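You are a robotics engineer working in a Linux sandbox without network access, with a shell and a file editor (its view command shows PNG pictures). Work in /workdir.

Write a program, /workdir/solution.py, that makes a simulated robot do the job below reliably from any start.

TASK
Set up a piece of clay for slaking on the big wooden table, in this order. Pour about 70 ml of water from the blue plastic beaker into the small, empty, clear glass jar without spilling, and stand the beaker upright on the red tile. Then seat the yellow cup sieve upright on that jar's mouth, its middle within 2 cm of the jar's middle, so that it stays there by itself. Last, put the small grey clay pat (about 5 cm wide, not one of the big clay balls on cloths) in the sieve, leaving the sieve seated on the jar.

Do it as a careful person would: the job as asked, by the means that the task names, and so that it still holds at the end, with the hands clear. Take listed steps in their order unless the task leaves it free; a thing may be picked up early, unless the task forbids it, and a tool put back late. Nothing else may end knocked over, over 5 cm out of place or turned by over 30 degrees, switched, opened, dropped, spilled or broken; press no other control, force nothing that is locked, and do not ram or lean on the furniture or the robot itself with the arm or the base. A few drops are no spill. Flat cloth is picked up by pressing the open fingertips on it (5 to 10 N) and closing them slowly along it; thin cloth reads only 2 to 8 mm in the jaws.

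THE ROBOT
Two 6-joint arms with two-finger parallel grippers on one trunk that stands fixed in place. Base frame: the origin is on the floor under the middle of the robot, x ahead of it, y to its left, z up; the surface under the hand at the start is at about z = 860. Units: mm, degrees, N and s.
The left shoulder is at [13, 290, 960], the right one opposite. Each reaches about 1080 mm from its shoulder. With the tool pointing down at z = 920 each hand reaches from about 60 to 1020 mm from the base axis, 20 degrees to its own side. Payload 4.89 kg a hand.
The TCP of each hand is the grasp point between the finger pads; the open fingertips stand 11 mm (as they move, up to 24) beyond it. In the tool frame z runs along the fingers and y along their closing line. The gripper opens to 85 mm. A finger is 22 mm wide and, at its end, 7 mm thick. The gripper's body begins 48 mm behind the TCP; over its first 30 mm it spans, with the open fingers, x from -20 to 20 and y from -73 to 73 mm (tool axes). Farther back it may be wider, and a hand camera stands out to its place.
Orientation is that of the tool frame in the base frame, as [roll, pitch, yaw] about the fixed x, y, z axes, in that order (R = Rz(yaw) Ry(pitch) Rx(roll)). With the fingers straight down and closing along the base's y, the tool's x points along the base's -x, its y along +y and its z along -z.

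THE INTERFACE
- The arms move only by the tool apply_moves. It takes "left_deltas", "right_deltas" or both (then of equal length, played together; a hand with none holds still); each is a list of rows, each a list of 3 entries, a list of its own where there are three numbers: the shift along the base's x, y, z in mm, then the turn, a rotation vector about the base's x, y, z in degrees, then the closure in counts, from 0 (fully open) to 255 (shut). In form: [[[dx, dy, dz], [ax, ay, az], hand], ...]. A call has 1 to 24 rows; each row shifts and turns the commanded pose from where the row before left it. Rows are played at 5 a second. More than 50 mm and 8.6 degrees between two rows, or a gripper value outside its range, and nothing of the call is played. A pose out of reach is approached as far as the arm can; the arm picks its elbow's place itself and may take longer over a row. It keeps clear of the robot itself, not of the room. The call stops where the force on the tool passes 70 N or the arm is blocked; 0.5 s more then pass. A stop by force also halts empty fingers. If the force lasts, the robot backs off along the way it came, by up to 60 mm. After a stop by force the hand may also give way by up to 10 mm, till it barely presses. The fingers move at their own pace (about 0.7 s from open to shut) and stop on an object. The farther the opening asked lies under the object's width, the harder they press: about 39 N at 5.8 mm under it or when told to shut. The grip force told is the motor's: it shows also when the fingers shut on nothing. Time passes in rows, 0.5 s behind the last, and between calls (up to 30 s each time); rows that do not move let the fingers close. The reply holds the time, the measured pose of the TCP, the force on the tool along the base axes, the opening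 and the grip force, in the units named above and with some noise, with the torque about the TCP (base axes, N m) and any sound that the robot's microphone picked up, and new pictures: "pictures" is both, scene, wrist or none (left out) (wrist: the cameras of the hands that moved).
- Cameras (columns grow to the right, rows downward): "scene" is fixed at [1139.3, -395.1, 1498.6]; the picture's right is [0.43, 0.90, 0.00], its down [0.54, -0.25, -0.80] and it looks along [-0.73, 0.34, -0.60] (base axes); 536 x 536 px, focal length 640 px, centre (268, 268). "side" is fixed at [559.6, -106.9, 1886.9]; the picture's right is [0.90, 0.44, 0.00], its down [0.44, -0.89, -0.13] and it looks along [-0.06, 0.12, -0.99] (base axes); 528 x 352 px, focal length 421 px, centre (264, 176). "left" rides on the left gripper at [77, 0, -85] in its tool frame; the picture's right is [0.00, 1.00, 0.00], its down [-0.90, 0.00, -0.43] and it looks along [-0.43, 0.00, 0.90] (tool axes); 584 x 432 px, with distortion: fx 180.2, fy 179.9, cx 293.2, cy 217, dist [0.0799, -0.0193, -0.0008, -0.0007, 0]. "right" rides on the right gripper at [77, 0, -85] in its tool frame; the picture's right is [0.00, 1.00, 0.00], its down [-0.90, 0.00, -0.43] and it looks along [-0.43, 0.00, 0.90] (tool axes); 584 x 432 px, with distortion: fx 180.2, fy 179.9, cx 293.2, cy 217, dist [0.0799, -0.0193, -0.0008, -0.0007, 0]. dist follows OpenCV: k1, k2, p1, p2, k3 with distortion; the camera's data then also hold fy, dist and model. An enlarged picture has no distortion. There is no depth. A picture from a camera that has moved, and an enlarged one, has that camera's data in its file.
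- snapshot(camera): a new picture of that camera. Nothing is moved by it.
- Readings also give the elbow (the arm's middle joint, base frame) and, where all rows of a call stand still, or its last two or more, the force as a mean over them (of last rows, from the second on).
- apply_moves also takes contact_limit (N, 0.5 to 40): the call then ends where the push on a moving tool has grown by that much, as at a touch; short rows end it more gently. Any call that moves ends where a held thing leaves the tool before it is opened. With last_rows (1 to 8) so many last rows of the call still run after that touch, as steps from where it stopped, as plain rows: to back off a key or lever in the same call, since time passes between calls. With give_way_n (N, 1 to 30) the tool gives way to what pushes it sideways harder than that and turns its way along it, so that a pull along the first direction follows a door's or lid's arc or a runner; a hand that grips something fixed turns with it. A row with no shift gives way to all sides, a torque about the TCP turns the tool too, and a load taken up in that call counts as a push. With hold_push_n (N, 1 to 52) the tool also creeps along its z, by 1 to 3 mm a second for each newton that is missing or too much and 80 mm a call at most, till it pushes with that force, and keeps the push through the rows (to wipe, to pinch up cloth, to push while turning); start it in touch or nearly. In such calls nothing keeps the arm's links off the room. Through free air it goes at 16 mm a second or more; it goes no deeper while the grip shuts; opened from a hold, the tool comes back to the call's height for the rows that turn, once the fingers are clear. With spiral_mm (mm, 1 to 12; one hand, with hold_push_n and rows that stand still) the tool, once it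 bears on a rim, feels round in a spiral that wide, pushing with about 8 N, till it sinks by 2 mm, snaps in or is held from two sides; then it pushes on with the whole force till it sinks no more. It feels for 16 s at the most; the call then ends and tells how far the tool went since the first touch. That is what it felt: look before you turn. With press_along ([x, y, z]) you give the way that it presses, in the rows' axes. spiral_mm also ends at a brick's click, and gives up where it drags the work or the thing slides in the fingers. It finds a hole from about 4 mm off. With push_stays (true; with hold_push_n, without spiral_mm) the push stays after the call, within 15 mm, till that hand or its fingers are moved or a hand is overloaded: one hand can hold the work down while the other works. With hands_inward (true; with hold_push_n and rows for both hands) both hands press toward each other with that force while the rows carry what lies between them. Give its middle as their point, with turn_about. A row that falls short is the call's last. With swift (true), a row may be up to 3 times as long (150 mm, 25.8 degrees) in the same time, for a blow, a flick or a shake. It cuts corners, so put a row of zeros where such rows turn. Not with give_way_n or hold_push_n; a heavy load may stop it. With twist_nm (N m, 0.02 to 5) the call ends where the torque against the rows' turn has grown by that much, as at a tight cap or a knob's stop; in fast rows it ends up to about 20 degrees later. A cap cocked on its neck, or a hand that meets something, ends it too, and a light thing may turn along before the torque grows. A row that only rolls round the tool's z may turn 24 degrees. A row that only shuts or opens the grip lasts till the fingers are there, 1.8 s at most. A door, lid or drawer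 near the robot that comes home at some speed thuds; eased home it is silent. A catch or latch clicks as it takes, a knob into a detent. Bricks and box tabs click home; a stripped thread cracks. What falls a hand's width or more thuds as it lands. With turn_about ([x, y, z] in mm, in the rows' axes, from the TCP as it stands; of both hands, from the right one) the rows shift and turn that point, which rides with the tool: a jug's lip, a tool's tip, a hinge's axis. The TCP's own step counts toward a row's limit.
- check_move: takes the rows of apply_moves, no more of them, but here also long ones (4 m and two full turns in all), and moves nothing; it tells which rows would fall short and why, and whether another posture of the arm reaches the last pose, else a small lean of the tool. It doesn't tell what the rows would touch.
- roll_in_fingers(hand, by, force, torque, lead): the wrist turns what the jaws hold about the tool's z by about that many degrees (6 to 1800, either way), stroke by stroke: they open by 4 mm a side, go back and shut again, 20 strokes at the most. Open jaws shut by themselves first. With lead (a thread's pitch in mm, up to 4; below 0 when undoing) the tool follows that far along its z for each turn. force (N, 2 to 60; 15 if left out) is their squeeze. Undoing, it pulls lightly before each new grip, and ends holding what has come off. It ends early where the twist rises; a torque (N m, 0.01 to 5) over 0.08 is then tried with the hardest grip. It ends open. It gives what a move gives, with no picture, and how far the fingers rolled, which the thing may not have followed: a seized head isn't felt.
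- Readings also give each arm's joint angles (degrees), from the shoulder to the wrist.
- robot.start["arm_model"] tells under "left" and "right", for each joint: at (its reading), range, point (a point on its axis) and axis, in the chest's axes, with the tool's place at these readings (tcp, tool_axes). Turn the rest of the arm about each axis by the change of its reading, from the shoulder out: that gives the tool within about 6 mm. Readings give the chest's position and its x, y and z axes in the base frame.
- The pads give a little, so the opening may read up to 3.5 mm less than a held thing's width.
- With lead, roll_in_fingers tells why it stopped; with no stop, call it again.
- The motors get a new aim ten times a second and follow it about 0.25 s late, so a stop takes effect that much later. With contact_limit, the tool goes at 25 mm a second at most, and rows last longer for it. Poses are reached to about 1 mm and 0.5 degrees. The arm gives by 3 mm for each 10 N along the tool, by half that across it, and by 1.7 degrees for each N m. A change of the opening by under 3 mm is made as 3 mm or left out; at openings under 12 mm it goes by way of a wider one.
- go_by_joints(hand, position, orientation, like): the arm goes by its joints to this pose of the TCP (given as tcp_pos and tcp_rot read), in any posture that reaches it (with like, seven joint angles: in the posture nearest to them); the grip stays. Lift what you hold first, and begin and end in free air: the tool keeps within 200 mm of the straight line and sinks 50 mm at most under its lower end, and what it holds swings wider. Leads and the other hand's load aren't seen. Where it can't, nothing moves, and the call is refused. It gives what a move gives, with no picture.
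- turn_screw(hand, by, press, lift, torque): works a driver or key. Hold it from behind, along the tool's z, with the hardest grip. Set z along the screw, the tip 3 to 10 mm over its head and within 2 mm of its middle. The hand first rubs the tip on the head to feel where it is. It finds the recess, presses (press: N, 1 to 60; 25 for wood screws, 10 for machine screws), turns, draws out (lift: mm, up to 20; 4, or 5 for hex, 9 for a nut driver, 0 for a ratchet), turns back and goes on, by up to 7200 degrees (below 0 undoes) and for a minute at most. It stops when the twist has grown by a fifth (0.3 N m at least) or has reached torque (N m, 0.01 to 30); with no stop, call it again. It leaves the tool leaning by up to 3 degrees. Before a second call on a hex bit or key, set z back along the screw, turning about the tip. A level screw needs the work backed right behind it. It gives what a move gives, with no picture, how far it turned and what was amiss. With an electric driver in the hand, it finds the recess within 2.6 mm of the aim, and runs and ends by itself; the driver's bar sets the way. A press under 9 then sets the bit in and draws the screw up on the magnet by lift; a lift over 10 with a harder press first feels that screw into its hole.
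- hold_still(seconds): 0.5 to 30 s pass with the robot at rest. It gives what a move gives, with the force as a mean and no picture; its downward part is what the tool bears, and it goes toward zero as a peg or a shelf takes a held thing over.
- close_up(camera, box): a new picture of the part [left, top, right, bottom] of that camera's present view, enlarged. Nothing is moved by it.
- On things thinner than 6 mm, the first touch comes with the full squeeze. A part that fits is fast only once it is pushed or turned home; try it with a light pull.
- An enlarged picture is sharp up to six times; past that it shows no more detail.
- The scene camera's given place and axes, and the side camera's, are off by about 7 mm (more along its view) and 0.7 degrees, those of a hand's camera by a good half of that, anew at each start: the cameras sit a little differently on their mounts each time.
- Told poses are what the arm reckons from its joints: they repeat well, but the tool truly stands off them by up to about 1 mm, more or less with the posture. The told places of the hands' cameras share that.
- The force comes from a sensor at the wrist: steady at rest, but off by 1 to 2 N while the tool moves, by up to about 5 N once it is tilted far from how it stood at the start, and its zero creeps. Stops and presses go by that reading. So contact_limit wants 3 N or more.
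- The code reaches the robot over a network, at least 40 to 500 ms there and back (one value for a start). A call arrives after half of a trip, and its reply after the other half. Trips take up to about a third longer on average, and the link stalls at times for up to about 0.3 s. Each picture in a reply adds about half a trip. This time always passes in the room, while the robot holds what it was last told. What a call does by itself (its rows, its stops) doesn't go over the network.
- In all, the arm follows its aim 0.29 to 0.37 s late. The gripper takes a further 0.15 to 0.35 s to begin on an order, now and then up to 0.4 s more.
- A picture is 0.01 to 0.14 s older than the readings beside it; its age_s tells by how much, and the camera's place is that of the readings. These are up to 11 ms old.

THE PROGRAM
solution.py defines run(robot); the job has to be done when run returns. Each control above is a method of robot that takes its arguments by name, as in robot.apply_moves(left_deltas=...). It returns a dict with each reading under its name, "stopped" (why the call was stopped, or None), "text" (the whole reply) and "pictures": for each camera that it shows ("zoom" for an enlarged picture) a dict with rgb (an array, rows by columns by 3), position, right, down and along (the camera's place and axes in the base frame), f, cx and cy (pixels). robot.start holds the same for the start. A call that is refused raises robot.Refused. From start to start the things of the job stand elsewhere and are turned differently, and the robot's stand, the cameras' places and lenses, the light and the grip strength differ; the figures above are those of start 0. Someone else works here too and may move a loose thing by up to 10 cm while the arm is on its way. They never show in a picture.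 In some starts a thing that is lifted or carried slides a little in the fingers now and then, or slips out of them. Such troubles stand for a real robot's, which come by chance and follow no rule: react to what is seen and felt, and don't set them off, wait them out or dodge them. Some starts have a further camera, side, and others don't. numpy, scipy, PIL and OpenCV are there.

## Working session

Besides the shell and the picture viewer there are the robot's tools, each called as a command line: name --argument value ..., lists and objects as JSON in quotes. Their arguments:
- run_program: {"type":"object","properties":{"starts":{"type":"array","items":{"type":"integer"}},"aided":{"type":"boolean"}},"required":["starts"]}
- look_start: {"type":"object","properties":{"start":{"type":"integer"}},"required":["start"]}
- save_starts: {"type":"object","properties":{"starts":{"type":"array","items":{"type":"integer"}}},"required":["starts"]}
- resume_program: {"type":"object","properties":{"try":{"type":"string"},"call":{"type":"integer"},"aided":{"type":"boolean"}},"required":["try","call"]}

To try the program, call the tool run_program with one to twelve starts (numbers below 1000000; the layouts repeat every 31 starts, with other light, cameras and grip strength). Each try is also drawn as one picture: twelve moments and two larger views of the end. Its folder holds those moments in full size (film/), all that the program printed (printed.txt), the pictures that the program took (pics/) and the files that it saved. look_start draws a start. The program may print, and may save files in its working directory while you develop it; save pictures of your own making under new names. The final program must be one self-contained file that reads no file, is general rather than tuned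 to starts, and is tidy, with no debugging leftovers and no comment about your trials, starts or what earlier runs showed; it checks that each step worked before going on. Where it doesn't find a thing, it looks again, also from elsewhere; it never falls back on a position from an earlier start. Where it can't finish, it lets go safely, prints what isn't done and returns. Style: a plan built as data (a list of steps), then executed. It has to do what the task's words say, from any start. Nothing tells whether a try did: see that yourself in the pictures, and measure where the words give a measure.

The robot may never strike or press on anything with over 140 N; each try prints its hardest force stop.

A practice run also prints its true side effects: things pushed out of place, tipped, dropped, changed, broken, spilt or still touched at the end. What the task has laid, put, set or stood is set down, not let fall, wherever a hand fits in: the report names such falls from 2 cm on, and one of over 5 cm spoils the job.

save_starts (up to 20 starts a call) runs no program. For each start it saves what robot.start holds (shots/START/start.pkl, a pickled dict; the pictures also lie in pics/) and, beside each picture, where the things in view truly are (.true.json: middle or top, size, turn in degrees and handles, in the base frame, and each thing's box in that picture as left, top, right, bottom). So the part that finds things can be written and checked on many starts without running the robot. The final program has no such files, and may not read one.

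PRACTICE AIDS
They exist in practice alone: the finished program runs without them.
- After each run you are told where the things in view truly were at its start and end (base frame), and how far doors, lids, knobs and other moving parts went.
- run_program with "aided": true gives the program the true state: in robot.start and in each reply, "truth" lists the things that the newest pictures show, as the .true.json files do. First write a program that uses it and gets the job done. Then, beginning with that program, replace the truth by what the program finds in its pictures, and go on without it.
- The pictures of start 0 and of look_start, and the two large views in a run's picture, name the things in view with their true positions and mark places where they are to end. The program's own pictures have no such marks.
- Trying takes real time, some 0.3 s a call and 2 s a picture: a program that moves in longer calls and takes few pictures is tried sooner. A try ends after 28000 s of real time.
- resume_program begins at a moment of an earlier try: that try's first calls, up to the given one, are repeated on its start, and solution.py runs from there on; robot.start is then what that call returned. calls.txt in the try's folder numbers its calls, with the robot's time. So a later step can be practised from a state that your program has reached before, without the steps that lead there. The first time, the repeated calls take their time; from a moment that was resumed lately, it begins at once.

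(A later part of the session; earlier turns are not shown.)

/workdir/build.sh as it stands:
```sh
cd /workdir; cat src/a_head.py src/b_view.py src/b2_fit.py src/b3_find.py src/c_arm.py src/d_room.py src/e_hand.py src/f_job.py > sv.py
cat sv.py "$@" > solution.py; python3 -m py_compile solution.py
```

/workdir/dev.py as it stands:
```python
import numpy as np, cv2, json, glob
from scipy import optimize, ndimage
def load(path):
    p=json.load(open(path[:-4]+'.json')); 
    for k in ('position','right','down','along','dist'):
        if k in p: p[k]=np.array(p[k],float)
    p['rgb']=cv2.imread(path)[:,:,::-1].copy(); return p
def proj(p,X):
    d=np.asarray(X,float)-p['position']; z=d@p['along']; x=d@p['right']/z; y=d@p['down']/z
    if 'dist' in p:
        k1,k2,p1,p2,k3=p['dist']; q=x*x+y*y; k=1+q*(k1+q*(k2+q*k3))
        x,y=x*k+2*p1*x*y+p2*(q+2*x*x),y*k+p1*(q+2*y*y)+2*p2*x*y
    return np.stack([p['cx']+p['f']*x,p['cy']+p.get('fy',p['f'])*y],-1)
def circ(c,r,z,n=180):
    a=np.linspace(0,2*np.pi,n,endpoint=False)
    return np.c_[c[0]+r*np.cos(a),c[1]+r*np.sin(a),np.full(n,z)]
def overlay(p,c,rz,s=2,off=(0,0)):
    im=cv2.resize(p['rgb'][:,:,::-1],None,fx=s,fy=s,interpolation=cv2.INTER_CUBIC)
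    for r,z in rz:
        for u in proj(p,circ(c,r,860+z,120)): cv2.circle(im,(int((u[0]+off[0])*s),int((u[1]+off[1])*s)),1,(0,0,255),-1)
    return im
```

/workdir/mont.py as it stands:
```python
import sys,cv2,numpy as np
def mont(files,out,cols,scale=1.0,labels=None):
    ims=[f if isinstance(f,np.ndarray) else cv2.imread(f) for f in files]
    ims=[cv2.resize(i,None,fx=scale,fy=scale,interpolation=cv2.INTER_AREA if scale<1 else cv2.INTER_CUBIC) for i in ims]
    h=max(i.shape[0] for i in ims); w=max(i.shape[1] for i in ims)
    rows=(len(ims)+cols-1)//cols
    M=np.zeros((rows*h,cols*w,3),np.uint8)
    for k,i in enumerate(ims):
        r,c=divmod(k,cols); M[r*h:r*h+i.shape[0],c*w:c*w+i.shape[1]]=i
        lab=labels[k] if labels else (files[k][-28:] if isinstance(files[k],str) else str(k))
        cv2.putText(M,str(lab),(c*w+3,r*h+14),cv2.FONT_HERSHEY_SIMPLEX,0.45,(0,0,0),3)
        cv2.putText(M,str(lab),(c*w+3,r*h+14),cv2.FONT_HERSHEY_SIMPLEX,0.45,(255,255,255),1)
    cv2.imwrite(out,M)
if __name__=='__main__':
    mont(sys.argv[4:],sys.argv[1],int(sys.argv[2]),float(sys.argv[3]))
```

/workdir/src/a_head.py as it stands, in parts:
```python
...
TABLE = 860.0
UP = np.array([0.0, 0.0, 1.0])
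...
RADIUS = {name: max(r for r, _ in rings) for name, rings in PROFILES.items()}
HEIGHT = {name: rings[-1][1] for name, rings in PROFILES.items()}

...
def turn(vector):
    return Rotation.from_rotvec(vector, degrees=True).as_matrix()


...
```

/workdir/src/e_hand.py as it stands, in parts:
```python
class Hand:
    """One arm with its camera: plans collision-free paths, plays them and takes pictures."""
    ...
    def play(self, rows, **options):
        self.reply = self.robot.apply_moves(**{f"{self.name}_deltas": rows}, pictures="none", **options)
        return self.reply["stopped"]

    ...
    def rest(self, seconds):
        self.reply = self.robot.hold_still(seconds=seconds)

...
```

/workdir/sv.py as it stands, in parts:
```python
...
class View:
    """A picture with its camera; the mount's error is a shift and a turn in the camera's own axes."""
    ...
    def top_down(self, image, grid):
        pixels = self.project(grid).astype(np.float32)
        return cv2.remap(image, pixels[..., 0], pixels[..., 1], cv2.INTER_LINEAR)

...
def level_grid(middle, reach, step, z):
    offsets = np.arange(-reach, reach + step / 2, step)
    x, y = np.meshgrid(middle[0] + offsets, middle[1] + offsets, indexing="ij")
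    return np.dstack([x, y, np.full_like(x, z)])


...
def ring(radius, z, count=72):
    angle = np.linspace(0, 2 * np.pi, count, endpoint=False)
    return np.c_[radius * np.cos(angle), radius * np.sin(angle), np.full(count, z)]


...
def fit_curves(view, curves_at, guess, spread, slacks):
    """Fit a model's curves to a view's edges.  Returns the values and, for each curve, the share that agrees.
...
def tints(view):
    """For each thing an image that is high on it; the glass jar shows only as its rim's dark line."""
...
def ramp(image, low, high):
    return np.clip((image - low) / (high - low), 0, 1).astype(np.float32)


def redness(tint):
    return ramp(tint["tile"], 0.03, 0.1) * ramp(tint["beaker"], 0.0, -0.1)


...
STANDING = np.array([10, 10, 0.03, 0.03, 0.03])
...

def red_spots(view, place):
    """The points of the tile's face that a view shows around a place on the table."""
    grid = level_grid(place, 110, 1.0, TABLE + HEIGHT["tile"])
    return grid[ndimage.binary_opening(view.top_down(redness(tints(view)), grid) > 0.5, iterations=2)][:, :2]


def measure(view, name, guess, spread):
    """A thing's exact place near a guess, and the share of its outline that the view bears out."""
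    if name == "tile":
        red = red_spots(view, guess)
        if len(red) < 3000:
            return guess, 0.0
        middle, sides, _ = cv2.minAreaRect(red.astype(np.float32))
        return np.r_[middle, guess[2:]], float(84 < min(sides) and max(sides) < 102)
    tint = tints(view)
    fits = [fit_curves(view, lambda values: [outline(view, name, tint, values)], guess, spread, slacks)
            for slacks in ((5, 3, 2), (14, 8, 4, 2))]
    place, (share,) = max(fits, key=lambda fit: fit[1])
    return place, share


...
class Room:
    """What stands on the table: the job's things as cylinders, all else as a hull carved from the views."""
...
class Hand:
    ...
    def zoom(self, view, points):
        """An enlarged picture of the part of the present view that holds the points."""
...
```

View /workdir/v/a.png

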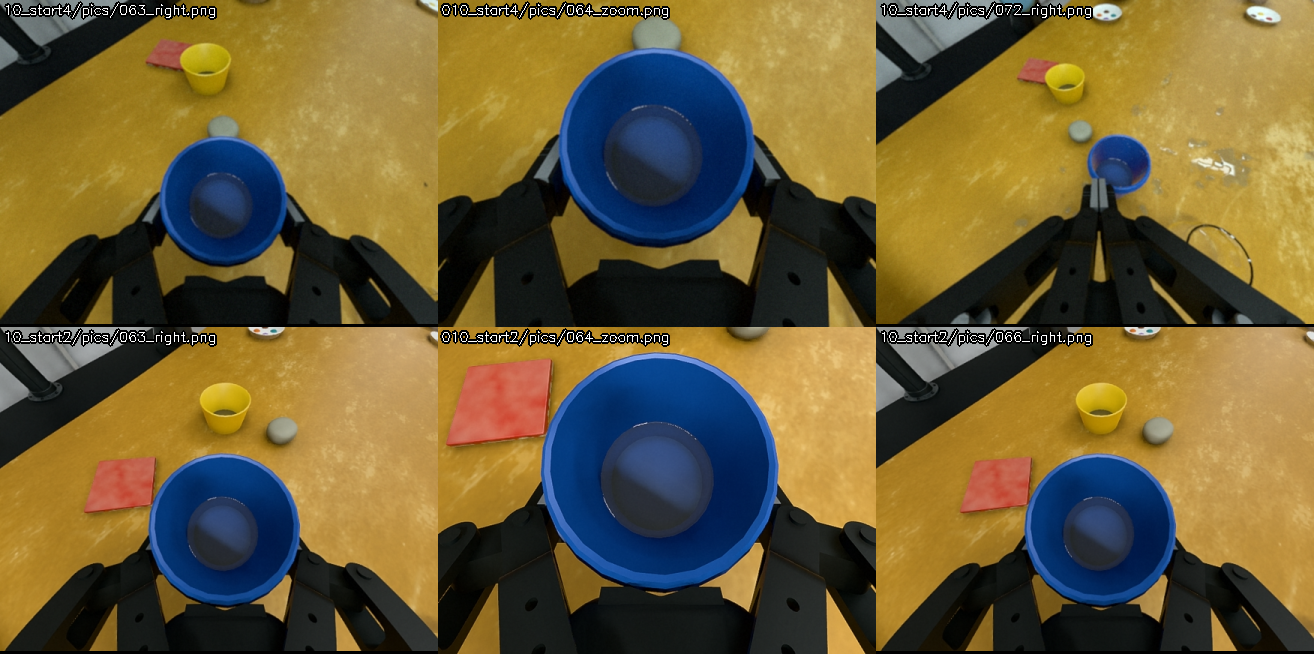

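```bash
cd /workdir && cat src/x_exp2.py; grep -n "grip 0" runs/00[3-9]*/printed.txt | head; sed -n 58,75p runs/010_start6/printed.txt | cut -c1-200; python3 -c "
import pickle
s=pickle.load(open('shots/4/start.pkl','rb')); print(s.keys()); print(s['text'][:1500])"; cat shots/4/*scene*.true.json 2>/dev/null | head -c 1500; ls shots/4 shots/4/pics
```

```text
import time,pickle
def scene_zoom(robot,X,rad,cam='scene'):
    v=View(START['pictures'][cam],np.zeros(6)); u=v.project(np.array([X],float))[0]; r=v.focal[0]*rad/np.linalg.norm(X-v.position)
    H,W=v.rgb.shape[:2]
    try: robot.close_up(camera=cam,box=[int(max(0,u[0]-r)),int(max(0,u[1]-r)),int(min(W,u[0]+r)),int(min(H,u[1]+r))])
    except Exception as e: print(e)
def pour_pose(arm,jar,az,th,foot_t,R0,past,clear):
    d=bearing(az)
    lip_t=foot_t+R0.T@(100*UP+38.5*d)
    t=math.radians(th)
    h=min(100*math.cos(t)+5*math.sin(t), (36.5+past)/math.tan(max(t-.05,.01)))+clear
    L=jar+(58+h)*UP+past*d
    R=turn(np.cross(UP,d)*th)@R0
    return arm.pose_of(L-R@lip_t,R)
def run(robot):
    global START
    START=pickle.load(open('/workdir/shots/1/start.pkl','rb'))
    class Fake: start=START
    room=Room(); H=Hand(Fake,'right',room); H.robot=robot; H.reply=robot.start; H.closure=255
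    H.mount=np.array([-4.17,-2.15,6.77,0.43,0.27,0.39])
    jar=np.array([806,-65,860.]); az=90
    def see(place):
        v=H.look(); z=H.zoom(v,placed(ring(52,100),place)); val,sh,_=gauge(z,place); print(val.round(2),np.round(sh,2),round(volume_at(val[5]),1)); return val
    val=see(np.array([805,-109,931,0,0.])); V0=volume_at(val[5])
    p,R=H.frame; R0=turn([-val[3],-val[4],0])@R; foot_t=R.T@(val[:3]-p)
    ths=np.arange(30,88,.1); kept=np.array([volume_kept(t) for t in ths])
    on=np.interp(-V0,-kept,ths); end=np.interp(-(V0-70-HOLD),-kept,ths); print('onset',on,'end',end)
    def pp(a,b): return np.array([pour_pose(H.arm,jar,az,t,foot_t,R0,PAST,CLEAR) for t in np.linspace(a,b,max(2,int(abs(a-b))))])
    H.move(pp(0,1)[0],H.CAREFUL)
    H.follow(pp(0,on-14),H.CAREFUL); t0=time.time()
    H.follow(pp(on-14,end),(20,RATE)); print(H.reply['clock'],time.time()-t0)
    for k in range(SHOTS): scene_zoom(robot,jar+60*UP,90)
    H.follow(pp(end,on-14),(30,7)); print(H.reply['clock'],time.time()-t0)
    H.follow(pp(on-14,0),H.CAREFUL); print(H.reply['clock'],time.time()-t0)
    p,R=H.frame; val=see(np.r_[p+R@foot_t,0,0]); print('poured',V0-volume_at(val[5]),'left - kept',volume_at(val[5])-volume_kept(end))
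    H.move(shifted(H.pose,[0,-130,40]),H.CAREFUL); scene_zoom(robot,jar+[0,-30,20],110); scene_zoom(robot,jar+[0,-30,20],110,'side');print(time.time()-t0)
PAST,CLEAR,RATE,HOLD,SHOTS=4,7,3,8,4
runs/007_start0/printed.txt:12:   grip 0.0 -> 76.4 38.7 [-1.2 -2.2  3. ]
runs/007_start0/printed.txt:28:   grip 0.0 -> 2.7 33.5 [ 0.1 -1.3  1.2]
runs/007_start0/printed.txt:42:   grip 0.0 -> 52.5 38.5 [ 1.5 -0.7 -0.1]
 > take ['sieve'] [82 t117 real 298]
   grip 36.0 -> 36.4 0.1 [ 0.2  0.  -0.1]
   choose right (150, (0, (0, -44.5, 48), 0, 13.2, 0)) gap 68 [ 482.  159. 1005.  150.   13.    0.]
   [87 t124] sieve stand share 0.98 at [448.5 101.  860.    0.    0. ] guess-off [-2.  2.  0.] ERR [-1.5  1.  -0. ] tilt 0.0
   [91 t128] sieve stand share 0.92 at [448.8 101.1 860.    0.    0. ] guess-off [-2.  2.  0.] ERR [-1.2  1.1 -0. ] tilt 0.0
   feel left 1.2 force [-0.3 -0.5  0.5] pose [471.4 139.3 909.1 150.2  13.5  -0.5]
   grip 0.0 -> 2.8 35.4 [-0.3 -0.4  0.4]
   [98 t136] sieve loose share 0.82 at [447.2 101.8 885.2  -3.2  -2.3] guess-off [ 1. -0.  4.] ERR [ 0.2 -0.2  4.2] tilt 4.0
 > find ['jar'] [98 t136 real 358]
   choose right 240 gap 127 [ 791.  -50. 1130.  240.   12.   -4.]
   [99] stopped: stopped in row 10 (right hand): the held thing left the tool; the commanded pose is now the measured one
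Could not yet seat the sieve on the jar: stopped in row 10 (right hand): the held thing left the tool; the commanded pose is now the measured one
 > recover [] [99 t140 real 368]
   [103 t142] sieve loose share 0.17 at [665.3  18.  993.9  -1.2  -0.5] guess-off [ 1. -2. -3.] ERR [  99.3 -153.   157.9] tilt 82.0
 > rests_on ['sieve', 'jar'] [103 t142 real 386]
 < rests_on False
 > take ['sieve'] [103 t142 real 386]
   grip 36.0 -> 36.0 0.1 [-0.7 -0.2  1.2]
dict_keys(['stopped', 'text', 'clock', 'left_tcp_pos', 'left_tcp_rot', 'left_ft_force', 'left_moment', 'left_finger_gap', 'left_grasp_force', 'left_joint angles', 'left_elbow', 'right_tcp_pos', 'right_tcp_rot', 'right_ft_force', 'right_moment', 'right_finger_gap', 'right_grasp_force', 'right_joint angles', 'right_elbow', 'chest position', 'chest axes', 'pictures', 'arm_model'])
clock: 0.0
left_tcp_pos: [504.5, 244.4, 1205.8]
left_tcp_rot: [180.0, 0.0, -180.0]
left_ft_force: [0.0, 0.0, 0.0]
left_moment: [0.0, 0.0, 0.0]
left_finger_gap: 85.2
left_grasp_force: 0.0
left_joint angles: [5.3, -3.8, 0.0, 84.4, 80.7, 90.0, 5.3]
left_elbow: [32.0, 415.8, 1384.0]
right_tcp_pos: [585.9, -259.3, 1163.9]
right_tcp_rot: [179.9, 0.1, -180.0]
right_ft_force: [0.0, 0.0, 0.0]
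right_moment: [0.0, 0.0, 0.0]
right_finger_gap: 85.2
right_grasp_force: 0.0
right_joint angles: [2.9, 5.6, 0.0, 81.0, 86.7, 89.9, 2.9]
right_elbow: [100.9, -410.9, 1383.1]
chest position: [-0.0, 0.1, 960.0]
chest axes: [[1.0, -0.0004, 0.0], [0.0004, 1.0, 0.0], [0.0, 0.0, 1.0]]
shots/4:
pics
start.pkl

shots/4/pics:
000_left.json
000_left.png
000_left.true.json
000_right.json
000_right.png
000_right.true.json
000_scene.json
000_scene.png
000_scene.true.json
000_side.json
000_side.png
000_side.true.json
```

```bash
cd /workdir && cat > src/x_exp3.py <<'EOF'

def run(robot):
    import pickle
    class Fake: start=pickle.load(open('/workdir/shots/4/start.pkl','rb'))
    H=Hand(Fake,'right',Room()); H.robot=robot; H.reply=robot.start; H.closure=255
    def say(tag):
        r=H.reply; s=robot.snapshot(camera='right'); b=[t for t in s['truth'] if 'beaker' in t['name']][0]
        print(tag,r['clock'],r['right_tcp_pos'],'gap',r['right_finger_gap'],'grip',r['right_grasp_force'],'F',r['right_ft_force'],'beaker',b['centre'][:2],b['foot_top_z'],b.get('tilt'),r['stopped'])
    say('start')
    for k in range(14):
        H.play([[[0,0,5],[0,0,0],255]]); say('up')
    for k in range(4):
        H.rest(1); say('rest')
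EOF
sh build.sh src/x_exp3.py
```

```text
(no output)
```

resume_program --try "010_start4" --call 48 --aided true

```text
start 4: the program ran to its end; ended at 91 s after 37 calls; force stops 0; side effects: spare jug is still touched; picture: runs/011_start4/film.png
truly, at the start (base frame, mm): empty casting beaker middle [604.0, -108.0, 910.0], turned 4.0 degrees; slip jar middle [806.0, -115.0, 889.0], turned 180.0 degrees; glazed tile middle [335.0, 131.0, 864.0], turned -164.0 degrees; cup sieve middle [450.0, 100.0, 883.0], turned 180.0 degrees; clay pat middle [545.0, -1.0, 874.0], turned 64.0 degrees; clay ball middle [561.0, -514.0, 958.0]; window side turntable plate middle [578.0, -494.0, 911.0], turned to 0.0 degrees (shut 0.0, open 360.0); calico cloth middle [569.0, -510.0, 921.0], its own corners [[753.0, -459.0, 911.0], [518.0, -331.0, 915.0], [406.0, -552.0, 882.0], [622.0, -666.0, 876.0]], 100% lying open; window side turntable middle [578.0, -494.0, 879.0], turned 180.0 degrees; paint palette middle [370.0, 500.0, 867.0], turned -156.0 degrees
truly, at the end (base frame, mm): empty casting beaker middle [604.0, -107.0, 934.0], turned 14.0 degrees; slip jar middle [806.0, -115.0, 889.0], turned 180.0 degrees; glazed tile middle [335.0, 131.0, 864.0], turned -164.0 degrees; cup sieve middle [450.0, 100.0, 883.0], turned 180.0 degrees; clay pat middle [545.0, -1.0, 874.0], turned 64.0 degrees; bisque bowl middle [350.0, 650.0, 891.0], turned 160.0 degrees; window side turntable plate middle [578.0, -494.0, 911.0], turned to 0.0 degrees (shut 0.0, open 360.0); paint palette middle [370.0, 500.0, 867.0], turned -156.0 degrees; window side turntable middle [578.0, -494.0, 879.0], turned 180.0 degrees; calico cloth middle [569.0, -510.0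, 921.0], its own corners [[753.0, -459.0, 911.0], [518.0, -331.0, 915.0], [406.0, -552.0, 882.0], [622.0, -666.0, 876.0]], 100% lying open; clay ball middle [561.0, -514.0, 958.0]; paint brush middle [370.0, 760.0, 864.0], turned -171.0 degrees; underglaze pen middle [370.0, 785.0, 864.0], turned 179.0 degrees
truly, parts that move: window side turntable plate turns from 0 (shut) to 360 (open) degrees: 0 at the start, 0 to 0 on the way, 0 at the end
start 69.4 [609.1, -115.5, 923.6] gap 76.5 grip 42.6 F [-0.9, 0.7, -0.9] beaker [604.0, -108.0] [860.0, 960.0] 0 None
up 70.4 [609.0, -115.8, 928.3] gap 76.5 grip 42.8 F [-0.9, 1.5, -3.7] beaker [604.0, -108.0] [865.0, 965.0] 0 None
up 71.4 [609.1, -115.6, 934.1] gap 76.5 grip 42.6 F [-1.0, 1.0, -3.0] beaker [604.0, -108.0] [870.0, 971.0] 0 None
up 72.3 [609.1, -115.4, 938.7] gap 76.5 grip 43.3 F [-0.7, 0.8, -2.9] beaker [604.0, -108.0] [875.0, 975.0] 0 None
up 74.5 [609.1, -115.2, 944.0] gap 77.7 grip 42.3 F [-1.5, 1.6, -2.9] beaker [604.0, -108.0] [864.0, 967.0] 2 None
up 75.4 [608.4, -116.0, 948.6] gap 77.7 grip 42.1 F [-1.7, 1.9, -3.7] beaker [603.0, -109.0] [868.0, 971.0] 2 None
up 76.4 [608.4, -115.9, 953.6] gap 77.7 grip 42.5 F [-1.6, 1.6, -2.9] beaker [603.0, -109.0] [873.0, 976.0] 2 None
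up 77.4 [608.6, -115.8, 958.3] gap 77.7 grip 42.7 F [-1.4, 0.7, -3.1] beaker [603.0, -109.0] [878.0, 981.0] 2 None
up 78.3 [608.8, -115.8, 963.9] gap 77.7 grip 42.2 F [-1.5, 1.2, -2.9] beaker [603.0, -109.0] [884.0, 987.0] 2 None
up 79.3 [608.6, -115.8, 968.9] gap 78.3 grip 0.6 F [-2.2, 1.4, -4.4] beaker [604.0, -107.0] [860.0, 960.0] 0 None
up 80.8 [608.7, -115.6, 973.3] gap 77.1 grip 41.5 F [-1.3, 1.7, -2.9] beaker [603.0, -107.0] [864.0, 964.0] 0 None
up 81.8 [608.8, -115.8, 978.5] gap 77.1 grip 42.3 F [-0.5, 1.5, -3.8] beaker [603.0, -107.0] [869.0, 969.0] 0 None
up 82.8 [608.7, -115.5, 983.2] gap 77.1 grip 42.1 F [-0.9, 1.4, -2.7] beaker [603.0, -107.0] [874.0, 974.0] 0 None
up 83.7 [609.5, -115.9, 988.4] gap 77.1 grip 41.6 F [-1.2, 1.5, -3.4] beaker [604.0, -108.0] [879.0, 979.0] 0 None
up 84.7 [609.3, -115.7, 993.5] gap 77.1 grip 41.8 F [-0.8, 0.4, -3.0] beaker [604.0, -107.0] [884.0, 984.0] 0 None
rest 86.4 [609.3, -115.7, 993.6] gap 77.1 grip 41.8 F [-0.9, 0.8, -2.7] beaker [604.0, -107.0] [884.0, 984.0] 0 None
rest 88.0 [609.3, -115.7, 993.6] gap 77.1 grip 41.4 F [-1.0, 0.3, -2.9] beaker [604.0, -107.0] [884.0, 984.0] 0 None
rest 89.7 [609.3, -115.7, 993.6] gap 77.1 grip 42.0 F [-0.8, 0.7, -3.0] beaker [604.0, -107.0] [884.0, 984.0] 0 None
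rest 91.4 [609.3, -115.7, 993.6] gap 77.1 grip 42.2 F [-1.1, 0.6, -3.0] beaker [604.0, -107.0] [884.0, 984.0] 0 None
```

```bash
cd /workdir && grep -n "tile\|rests_on" runs/010_start3/printed.txt | head -8 | cut -c1-200; grep -n -A3 "> rests_on \['beaker" runs/010_start7/printed.txt | sed -n 4,12p | cut -c1-200; grep -c "MOVED" runs/010*/printed.txt; grep -h "MOVED" runs/010*/printed.txt | head; grep -n "Could not" runs/010_start5/printed.txt | head -3; ls runs/010_start3/pics | grep png | sed -n 15,26p | tr '\n' ' '; ls runs/010_start7/pics | grep png | sed -n 36,50p | tr '\n' ' '
```

```text
15: > search ['tile'] [32 t50 real 94]
17:   [36 t57] tile stand share 0.00 at [212.2  51.4 860.    0.    0. ] guess-off [ 16. -23.   0.] ERR [-18.8  24.4   0. ] tilt 0.0
19:   [40 t61] tile stand share 0.00 at [216.8   1.  860.    0.    0. ] guess-off [13. 27.  0.] ERR [-14.2 -26.    0. ] tilt 0.0
21:   [45 t70] tile stand share 0.00 at [223.1  44.  860.    0.    0. ] guess-off [  5. -16.   0.] ERR [-7.9 17.   0. ] tilt 0.0
22:Could not yet find the things on the table: the tile is not to be seen
38: > search ['tile'] [77 t122 real 281]
40:   [81 t128] tile stand share 0.00 at [208.9  52.9 860.    0.    0. ] guess-off [ 19. -25.   0.] ERR [-22.1  25.9   0. ] tilt 0.0
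42:   [85 t133] tile stand share 0.00 at [216.4   1.2 860.    0.    0. ] guess-off [14. 27.  0.] ERR [-14.6 -25.8   0. ] tilt 0.0
41- > find ['tile'] [66 t87 real 180]
--
54: > rests_on ['beaker', 'tile'] [81 t110 real 262]
55-   choose right 210 gap 127 [ 305.   20. 1189.  210.    0.    0.]
56-   [85 t114] beaker stand share 1.00 at [275.5   2.7 869.   -0.    0. ] guess-off [-1. -0.  0.] ERR [-0.5 -0.3 -0. ] tilt 0.0
57- < rests_on False
--
60: > rests_on ['beaker', 'tile'] [85 t114 real 279]
61-   choose right 210 gap 127 [ 305.   20. 1189.  210.    0.    0.]
runs/010_start2/printed.txt:0
runs/010_start3/printed.txt:0
runs/010_start4/printed.txt:0
runs/010_start5/printed.txt:0
runs/010_start6/printed.txt:0
runs/010_start7/printed.txt:0
42:Could not yet stand the beaker on the tile: the right arm has no room for the move
84:Could not yet stand the beaker on the tile: the beaker does not rest on the tile
116:Could not yet stand the beaker on the tile: the beaker does not rest on the tile
035_zoom.png 039_right.png 040_zoom.png 044_right.png 045_zoom.png 049_right.png 050_zoom.png 055_right.png 056_zoom.png 061_right.png 065_right.png 068_right.png 089_right.png 091_right.png 092_zoom.png 102_right.png 103_zoom.png 107_right.png 108_zoom.png 113_right.png 114_zoom.png 117_right.png 118_zoom.png 125_right.png 126_zoom.png 130_right.png 131_zoom.png 
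```

```bash
cd /workdir && cat > t_tile.py <<'EOF'
from sv import *
from dev import load
from mont import mont
ims=[]
for f in ['runs/010_start3/pics/045_zoom.png','runs/010_start3/pics/050_zoom.png','runs/010_start7/pics/103_zoom.png']:
    v=View(load(f),np.zeros(6)); t=tints(v)
    ims+= [v.rgb[:,:,::-1].copy(), cv2.cvtColor((redness(t)*255).astype(np.uint8),cv2.COLOR_GRAY2BGR)]
    m=redness(t)>.5; lum=v.rgb.sum(2)
    print(np.percentile(t['tile'][m&(lum>200)],[5,50,95]),np.percentile(lum[m],[5,25,50,95]))
mont(ims[::2]+ims[1::2],'v/a.png',3,0.75)
EOF
python3 t_tile.py
```

```text
[0.15312195 0.20007311 0.28093777] [ 20. 300. 321. 383.]
[0.14693945 0.19774005 0.27923632] [ 95. 269. 287. 353.]
[0.12978565 0.20351633 0.24080013] [ 21. 115. 171. 276.]
```

View /workdir/v/a.png

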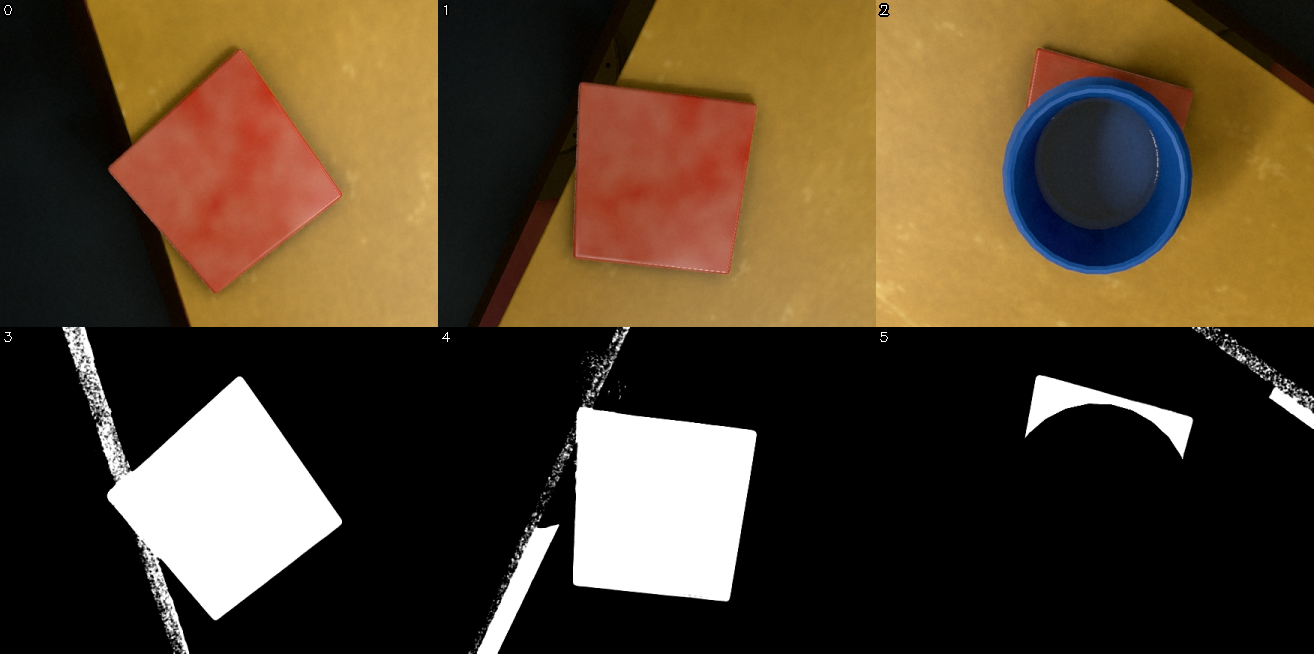

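```bash
cd /workdir && python3 - <<'EOF'
import json
for t in json.load(open('shots/3/pics/000_scene.true.json')):
    if any(k in t['name'] for k in ('tile','sieve','pat','beaker','jar')): print(t)
EOF
cp -r src src_v1
python3 - <<'EOF'
import re
def sub(path, old, new):
    s=open(path).read(); assert s.count(old)==1,(path,old[:50],s.count(old)); open(path,'w').write(s.replace(old,new))
f='/workdir/src/b3_find.py'
sub(f,'''    return ramp(tint["tile"], 0.03, 0.1) * ramp(tint["beaker"], 0.0, -0.1)''','''    return ramp(tint["tile"], 0.03, 0.1) * ramp(tint["beaker"], 0.0, -0.1) * ramp(tint["jar"], 4.0, 4.4)''')
sub(f,'''def red_spots(view, place):
    """The points of the tile's face that a view shows around a place on the table."""
    grid = level_grid(place, 110, 1.0, TABLE + HEIGHT["tile"])
    return grid[ndimage.binary_opening(view.top_down(redness(tints(view)), grid) > 0.5, iterations=2)][:, :2]
''','''def measure_tile(view, guess):
    red = redness(tints(view))
    square = ring(1.0, 0.0, 120)
    square *= TILE_SIDE / 2 / abs(square).max(axis=1, keepdims=True)

    def curves(_):
        return [(lambda v: square @ turn(v[2] * UP).T + [v[0], v[1], TABLE + HEIGHT["tile"] - 2], red, 0.3, None)]

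    fits = [fit_curves(view, curves, [*guess[:2], angle], np.full(3, 10), (14, 8, 4, 3)) for angle in range(0, 90, 15)]
    values, (share,) = max(fits, key=lambda fit: fit[1])
    return np.r_[values[:2], guess[2:]], share
''')
sub(f,'''        red = red_spots(view, guess)
        if len(red) < 3000:
            return guess, 0.0
        middle, sides, _ = cv2.minAreaRect(red.astype(np.float32))
        return np.r_[middle, guess[2:]], float(84 < min(sides) and max(sides) < 102)
''','''        return measure_tile(view, guess)
''')
sub('/workdir/src/a_head.py','''HEIGHT = {name''','''TILE_SIDE = 92.0
HEIGHT = {name''')
EOF
sh build.sh; cat > t_tile.py <<'EOF'
import sv; from sv import *
from dev import load
import pickle,glob,json,time
for side in (90,92,94):
  sv.TILE_SIDE=side; out=[]
  for d in sorted(glob.glob('runs/010_start[2357]')):
    L=pickle.load(open(d+'/log.pkl','rb')); zs=[(f,np.array(json.load(open(f[:-4]+'.json'))['position'])) for f in sorted(glob.glob(d+'/pics/*zoom.png'))]
    tile=[l for l in L if l[1]=='tile'][0][4]; k=0
    for n,name,guess,spread,T,mount,pos,f,p,sh in L:
        if name=='tile' or name=='beaker' and abs(guess[2]-869)<.5:
            k+=1
            if k>4: break
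            fn=[a for a,b in zs if np.linalg.norm(b-pos)<.2][0]
            v=View(load(fn),mount); t0=time.time(); q,s=measure(v,'tile',np.r_[guess[:2],860,0,0],STANDING)
            out.append(f'{d[-1]}{name[0]} {s:.2f} {(q[:2]-tile[:2]).round(1)}')
  print(side,' | '.join(out),round(time.time()-t0,1))
EOF
python3 t_tile.py
```

```text
90 2t 1.00 [-0.2  0.4] | 2t 0.67 [-0.6  0.5] | 2b 0.40 [-0.1  0.4] | 2b 0.38 [0.  0.4] | 3t 1.00 [0.4 0.3] | 3t 1.00 [-0.   0.2] | 3t 1.00 [ 0.6 -0. ] | 3t 1.00 [0.1 0.4] | 5t 0.99 [-0.1  0.1] | 5t 0.99 [-0.2 -0.4] | 5t 0.71 [0.6 0.5] | 5b 0.48 [1.1 1. ] | 7t 1.00 [-0.3 -0. ] | 7t 0.95 [-0.   0.1] | 7t 0.75 [-1.  -0.3] | 7b 0.38 [-0.5  0.1] 0.3
92 2t 0.49 [-0.4 -1. ] | 2t 0.58 [0.6 0.5] | 2b 0.35 [1.3 0.2] | 2b 0.33 [-0.1 -1. ] | 3t 0.71 [-0.1 -1. ] | 3t 0.81 [ 1.1 -0.3] | 3t 0.83 [ 0.5 -0. ] | 3t 0.84 [-0.4 -0.8] | 5t 0.49 [1.  1.2] | 5t 0.49 [0.9 0.8] | 5t 0.66 [1.5 1.4] | 5b 0.42 [2.2 2. ] | 7t 0.76 [-0.4 -0.1] | 7t 0.99 [-0.7 -0.4] | 7t 0.75 [ 0.3 -0.9] | 7b 0.33 [0.2 1.3] 0.2
94 2t 0.48 [2.8 0.1] | 2t 0.51 [2.2 0.2] | 2b 0.35 [2.7 0. ] | 2b 0.33 [-0.3 -2.4] | 3t 0.49 [-0.6 -2.4] | 3t 0.49 [-1.  -2.5] | 3t 0.49 [1.6 2.6] | 3t 0.49 [-0.9 -2.3] | 5t 0.48 [ 2.  -2.2] | 5t 0.48 [-2.5  1.8] | 5t 0.50 [2.6 2.4] | 5b 0.42 [3.2 3. ] | 7t 0.49 [1.  2.5] | 7t 0.72 [-2.   0.3] | 7t 0.51 [0.3 2.2] | 7b 0.33 [0.9 2.6] 0.3Traceback (most recent call last):
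  File "<stdin>", line 3, in <module>
  File "<stdin>", line 3, in <genexpr>
TypeError: string indices must be integers, not 'str'
```

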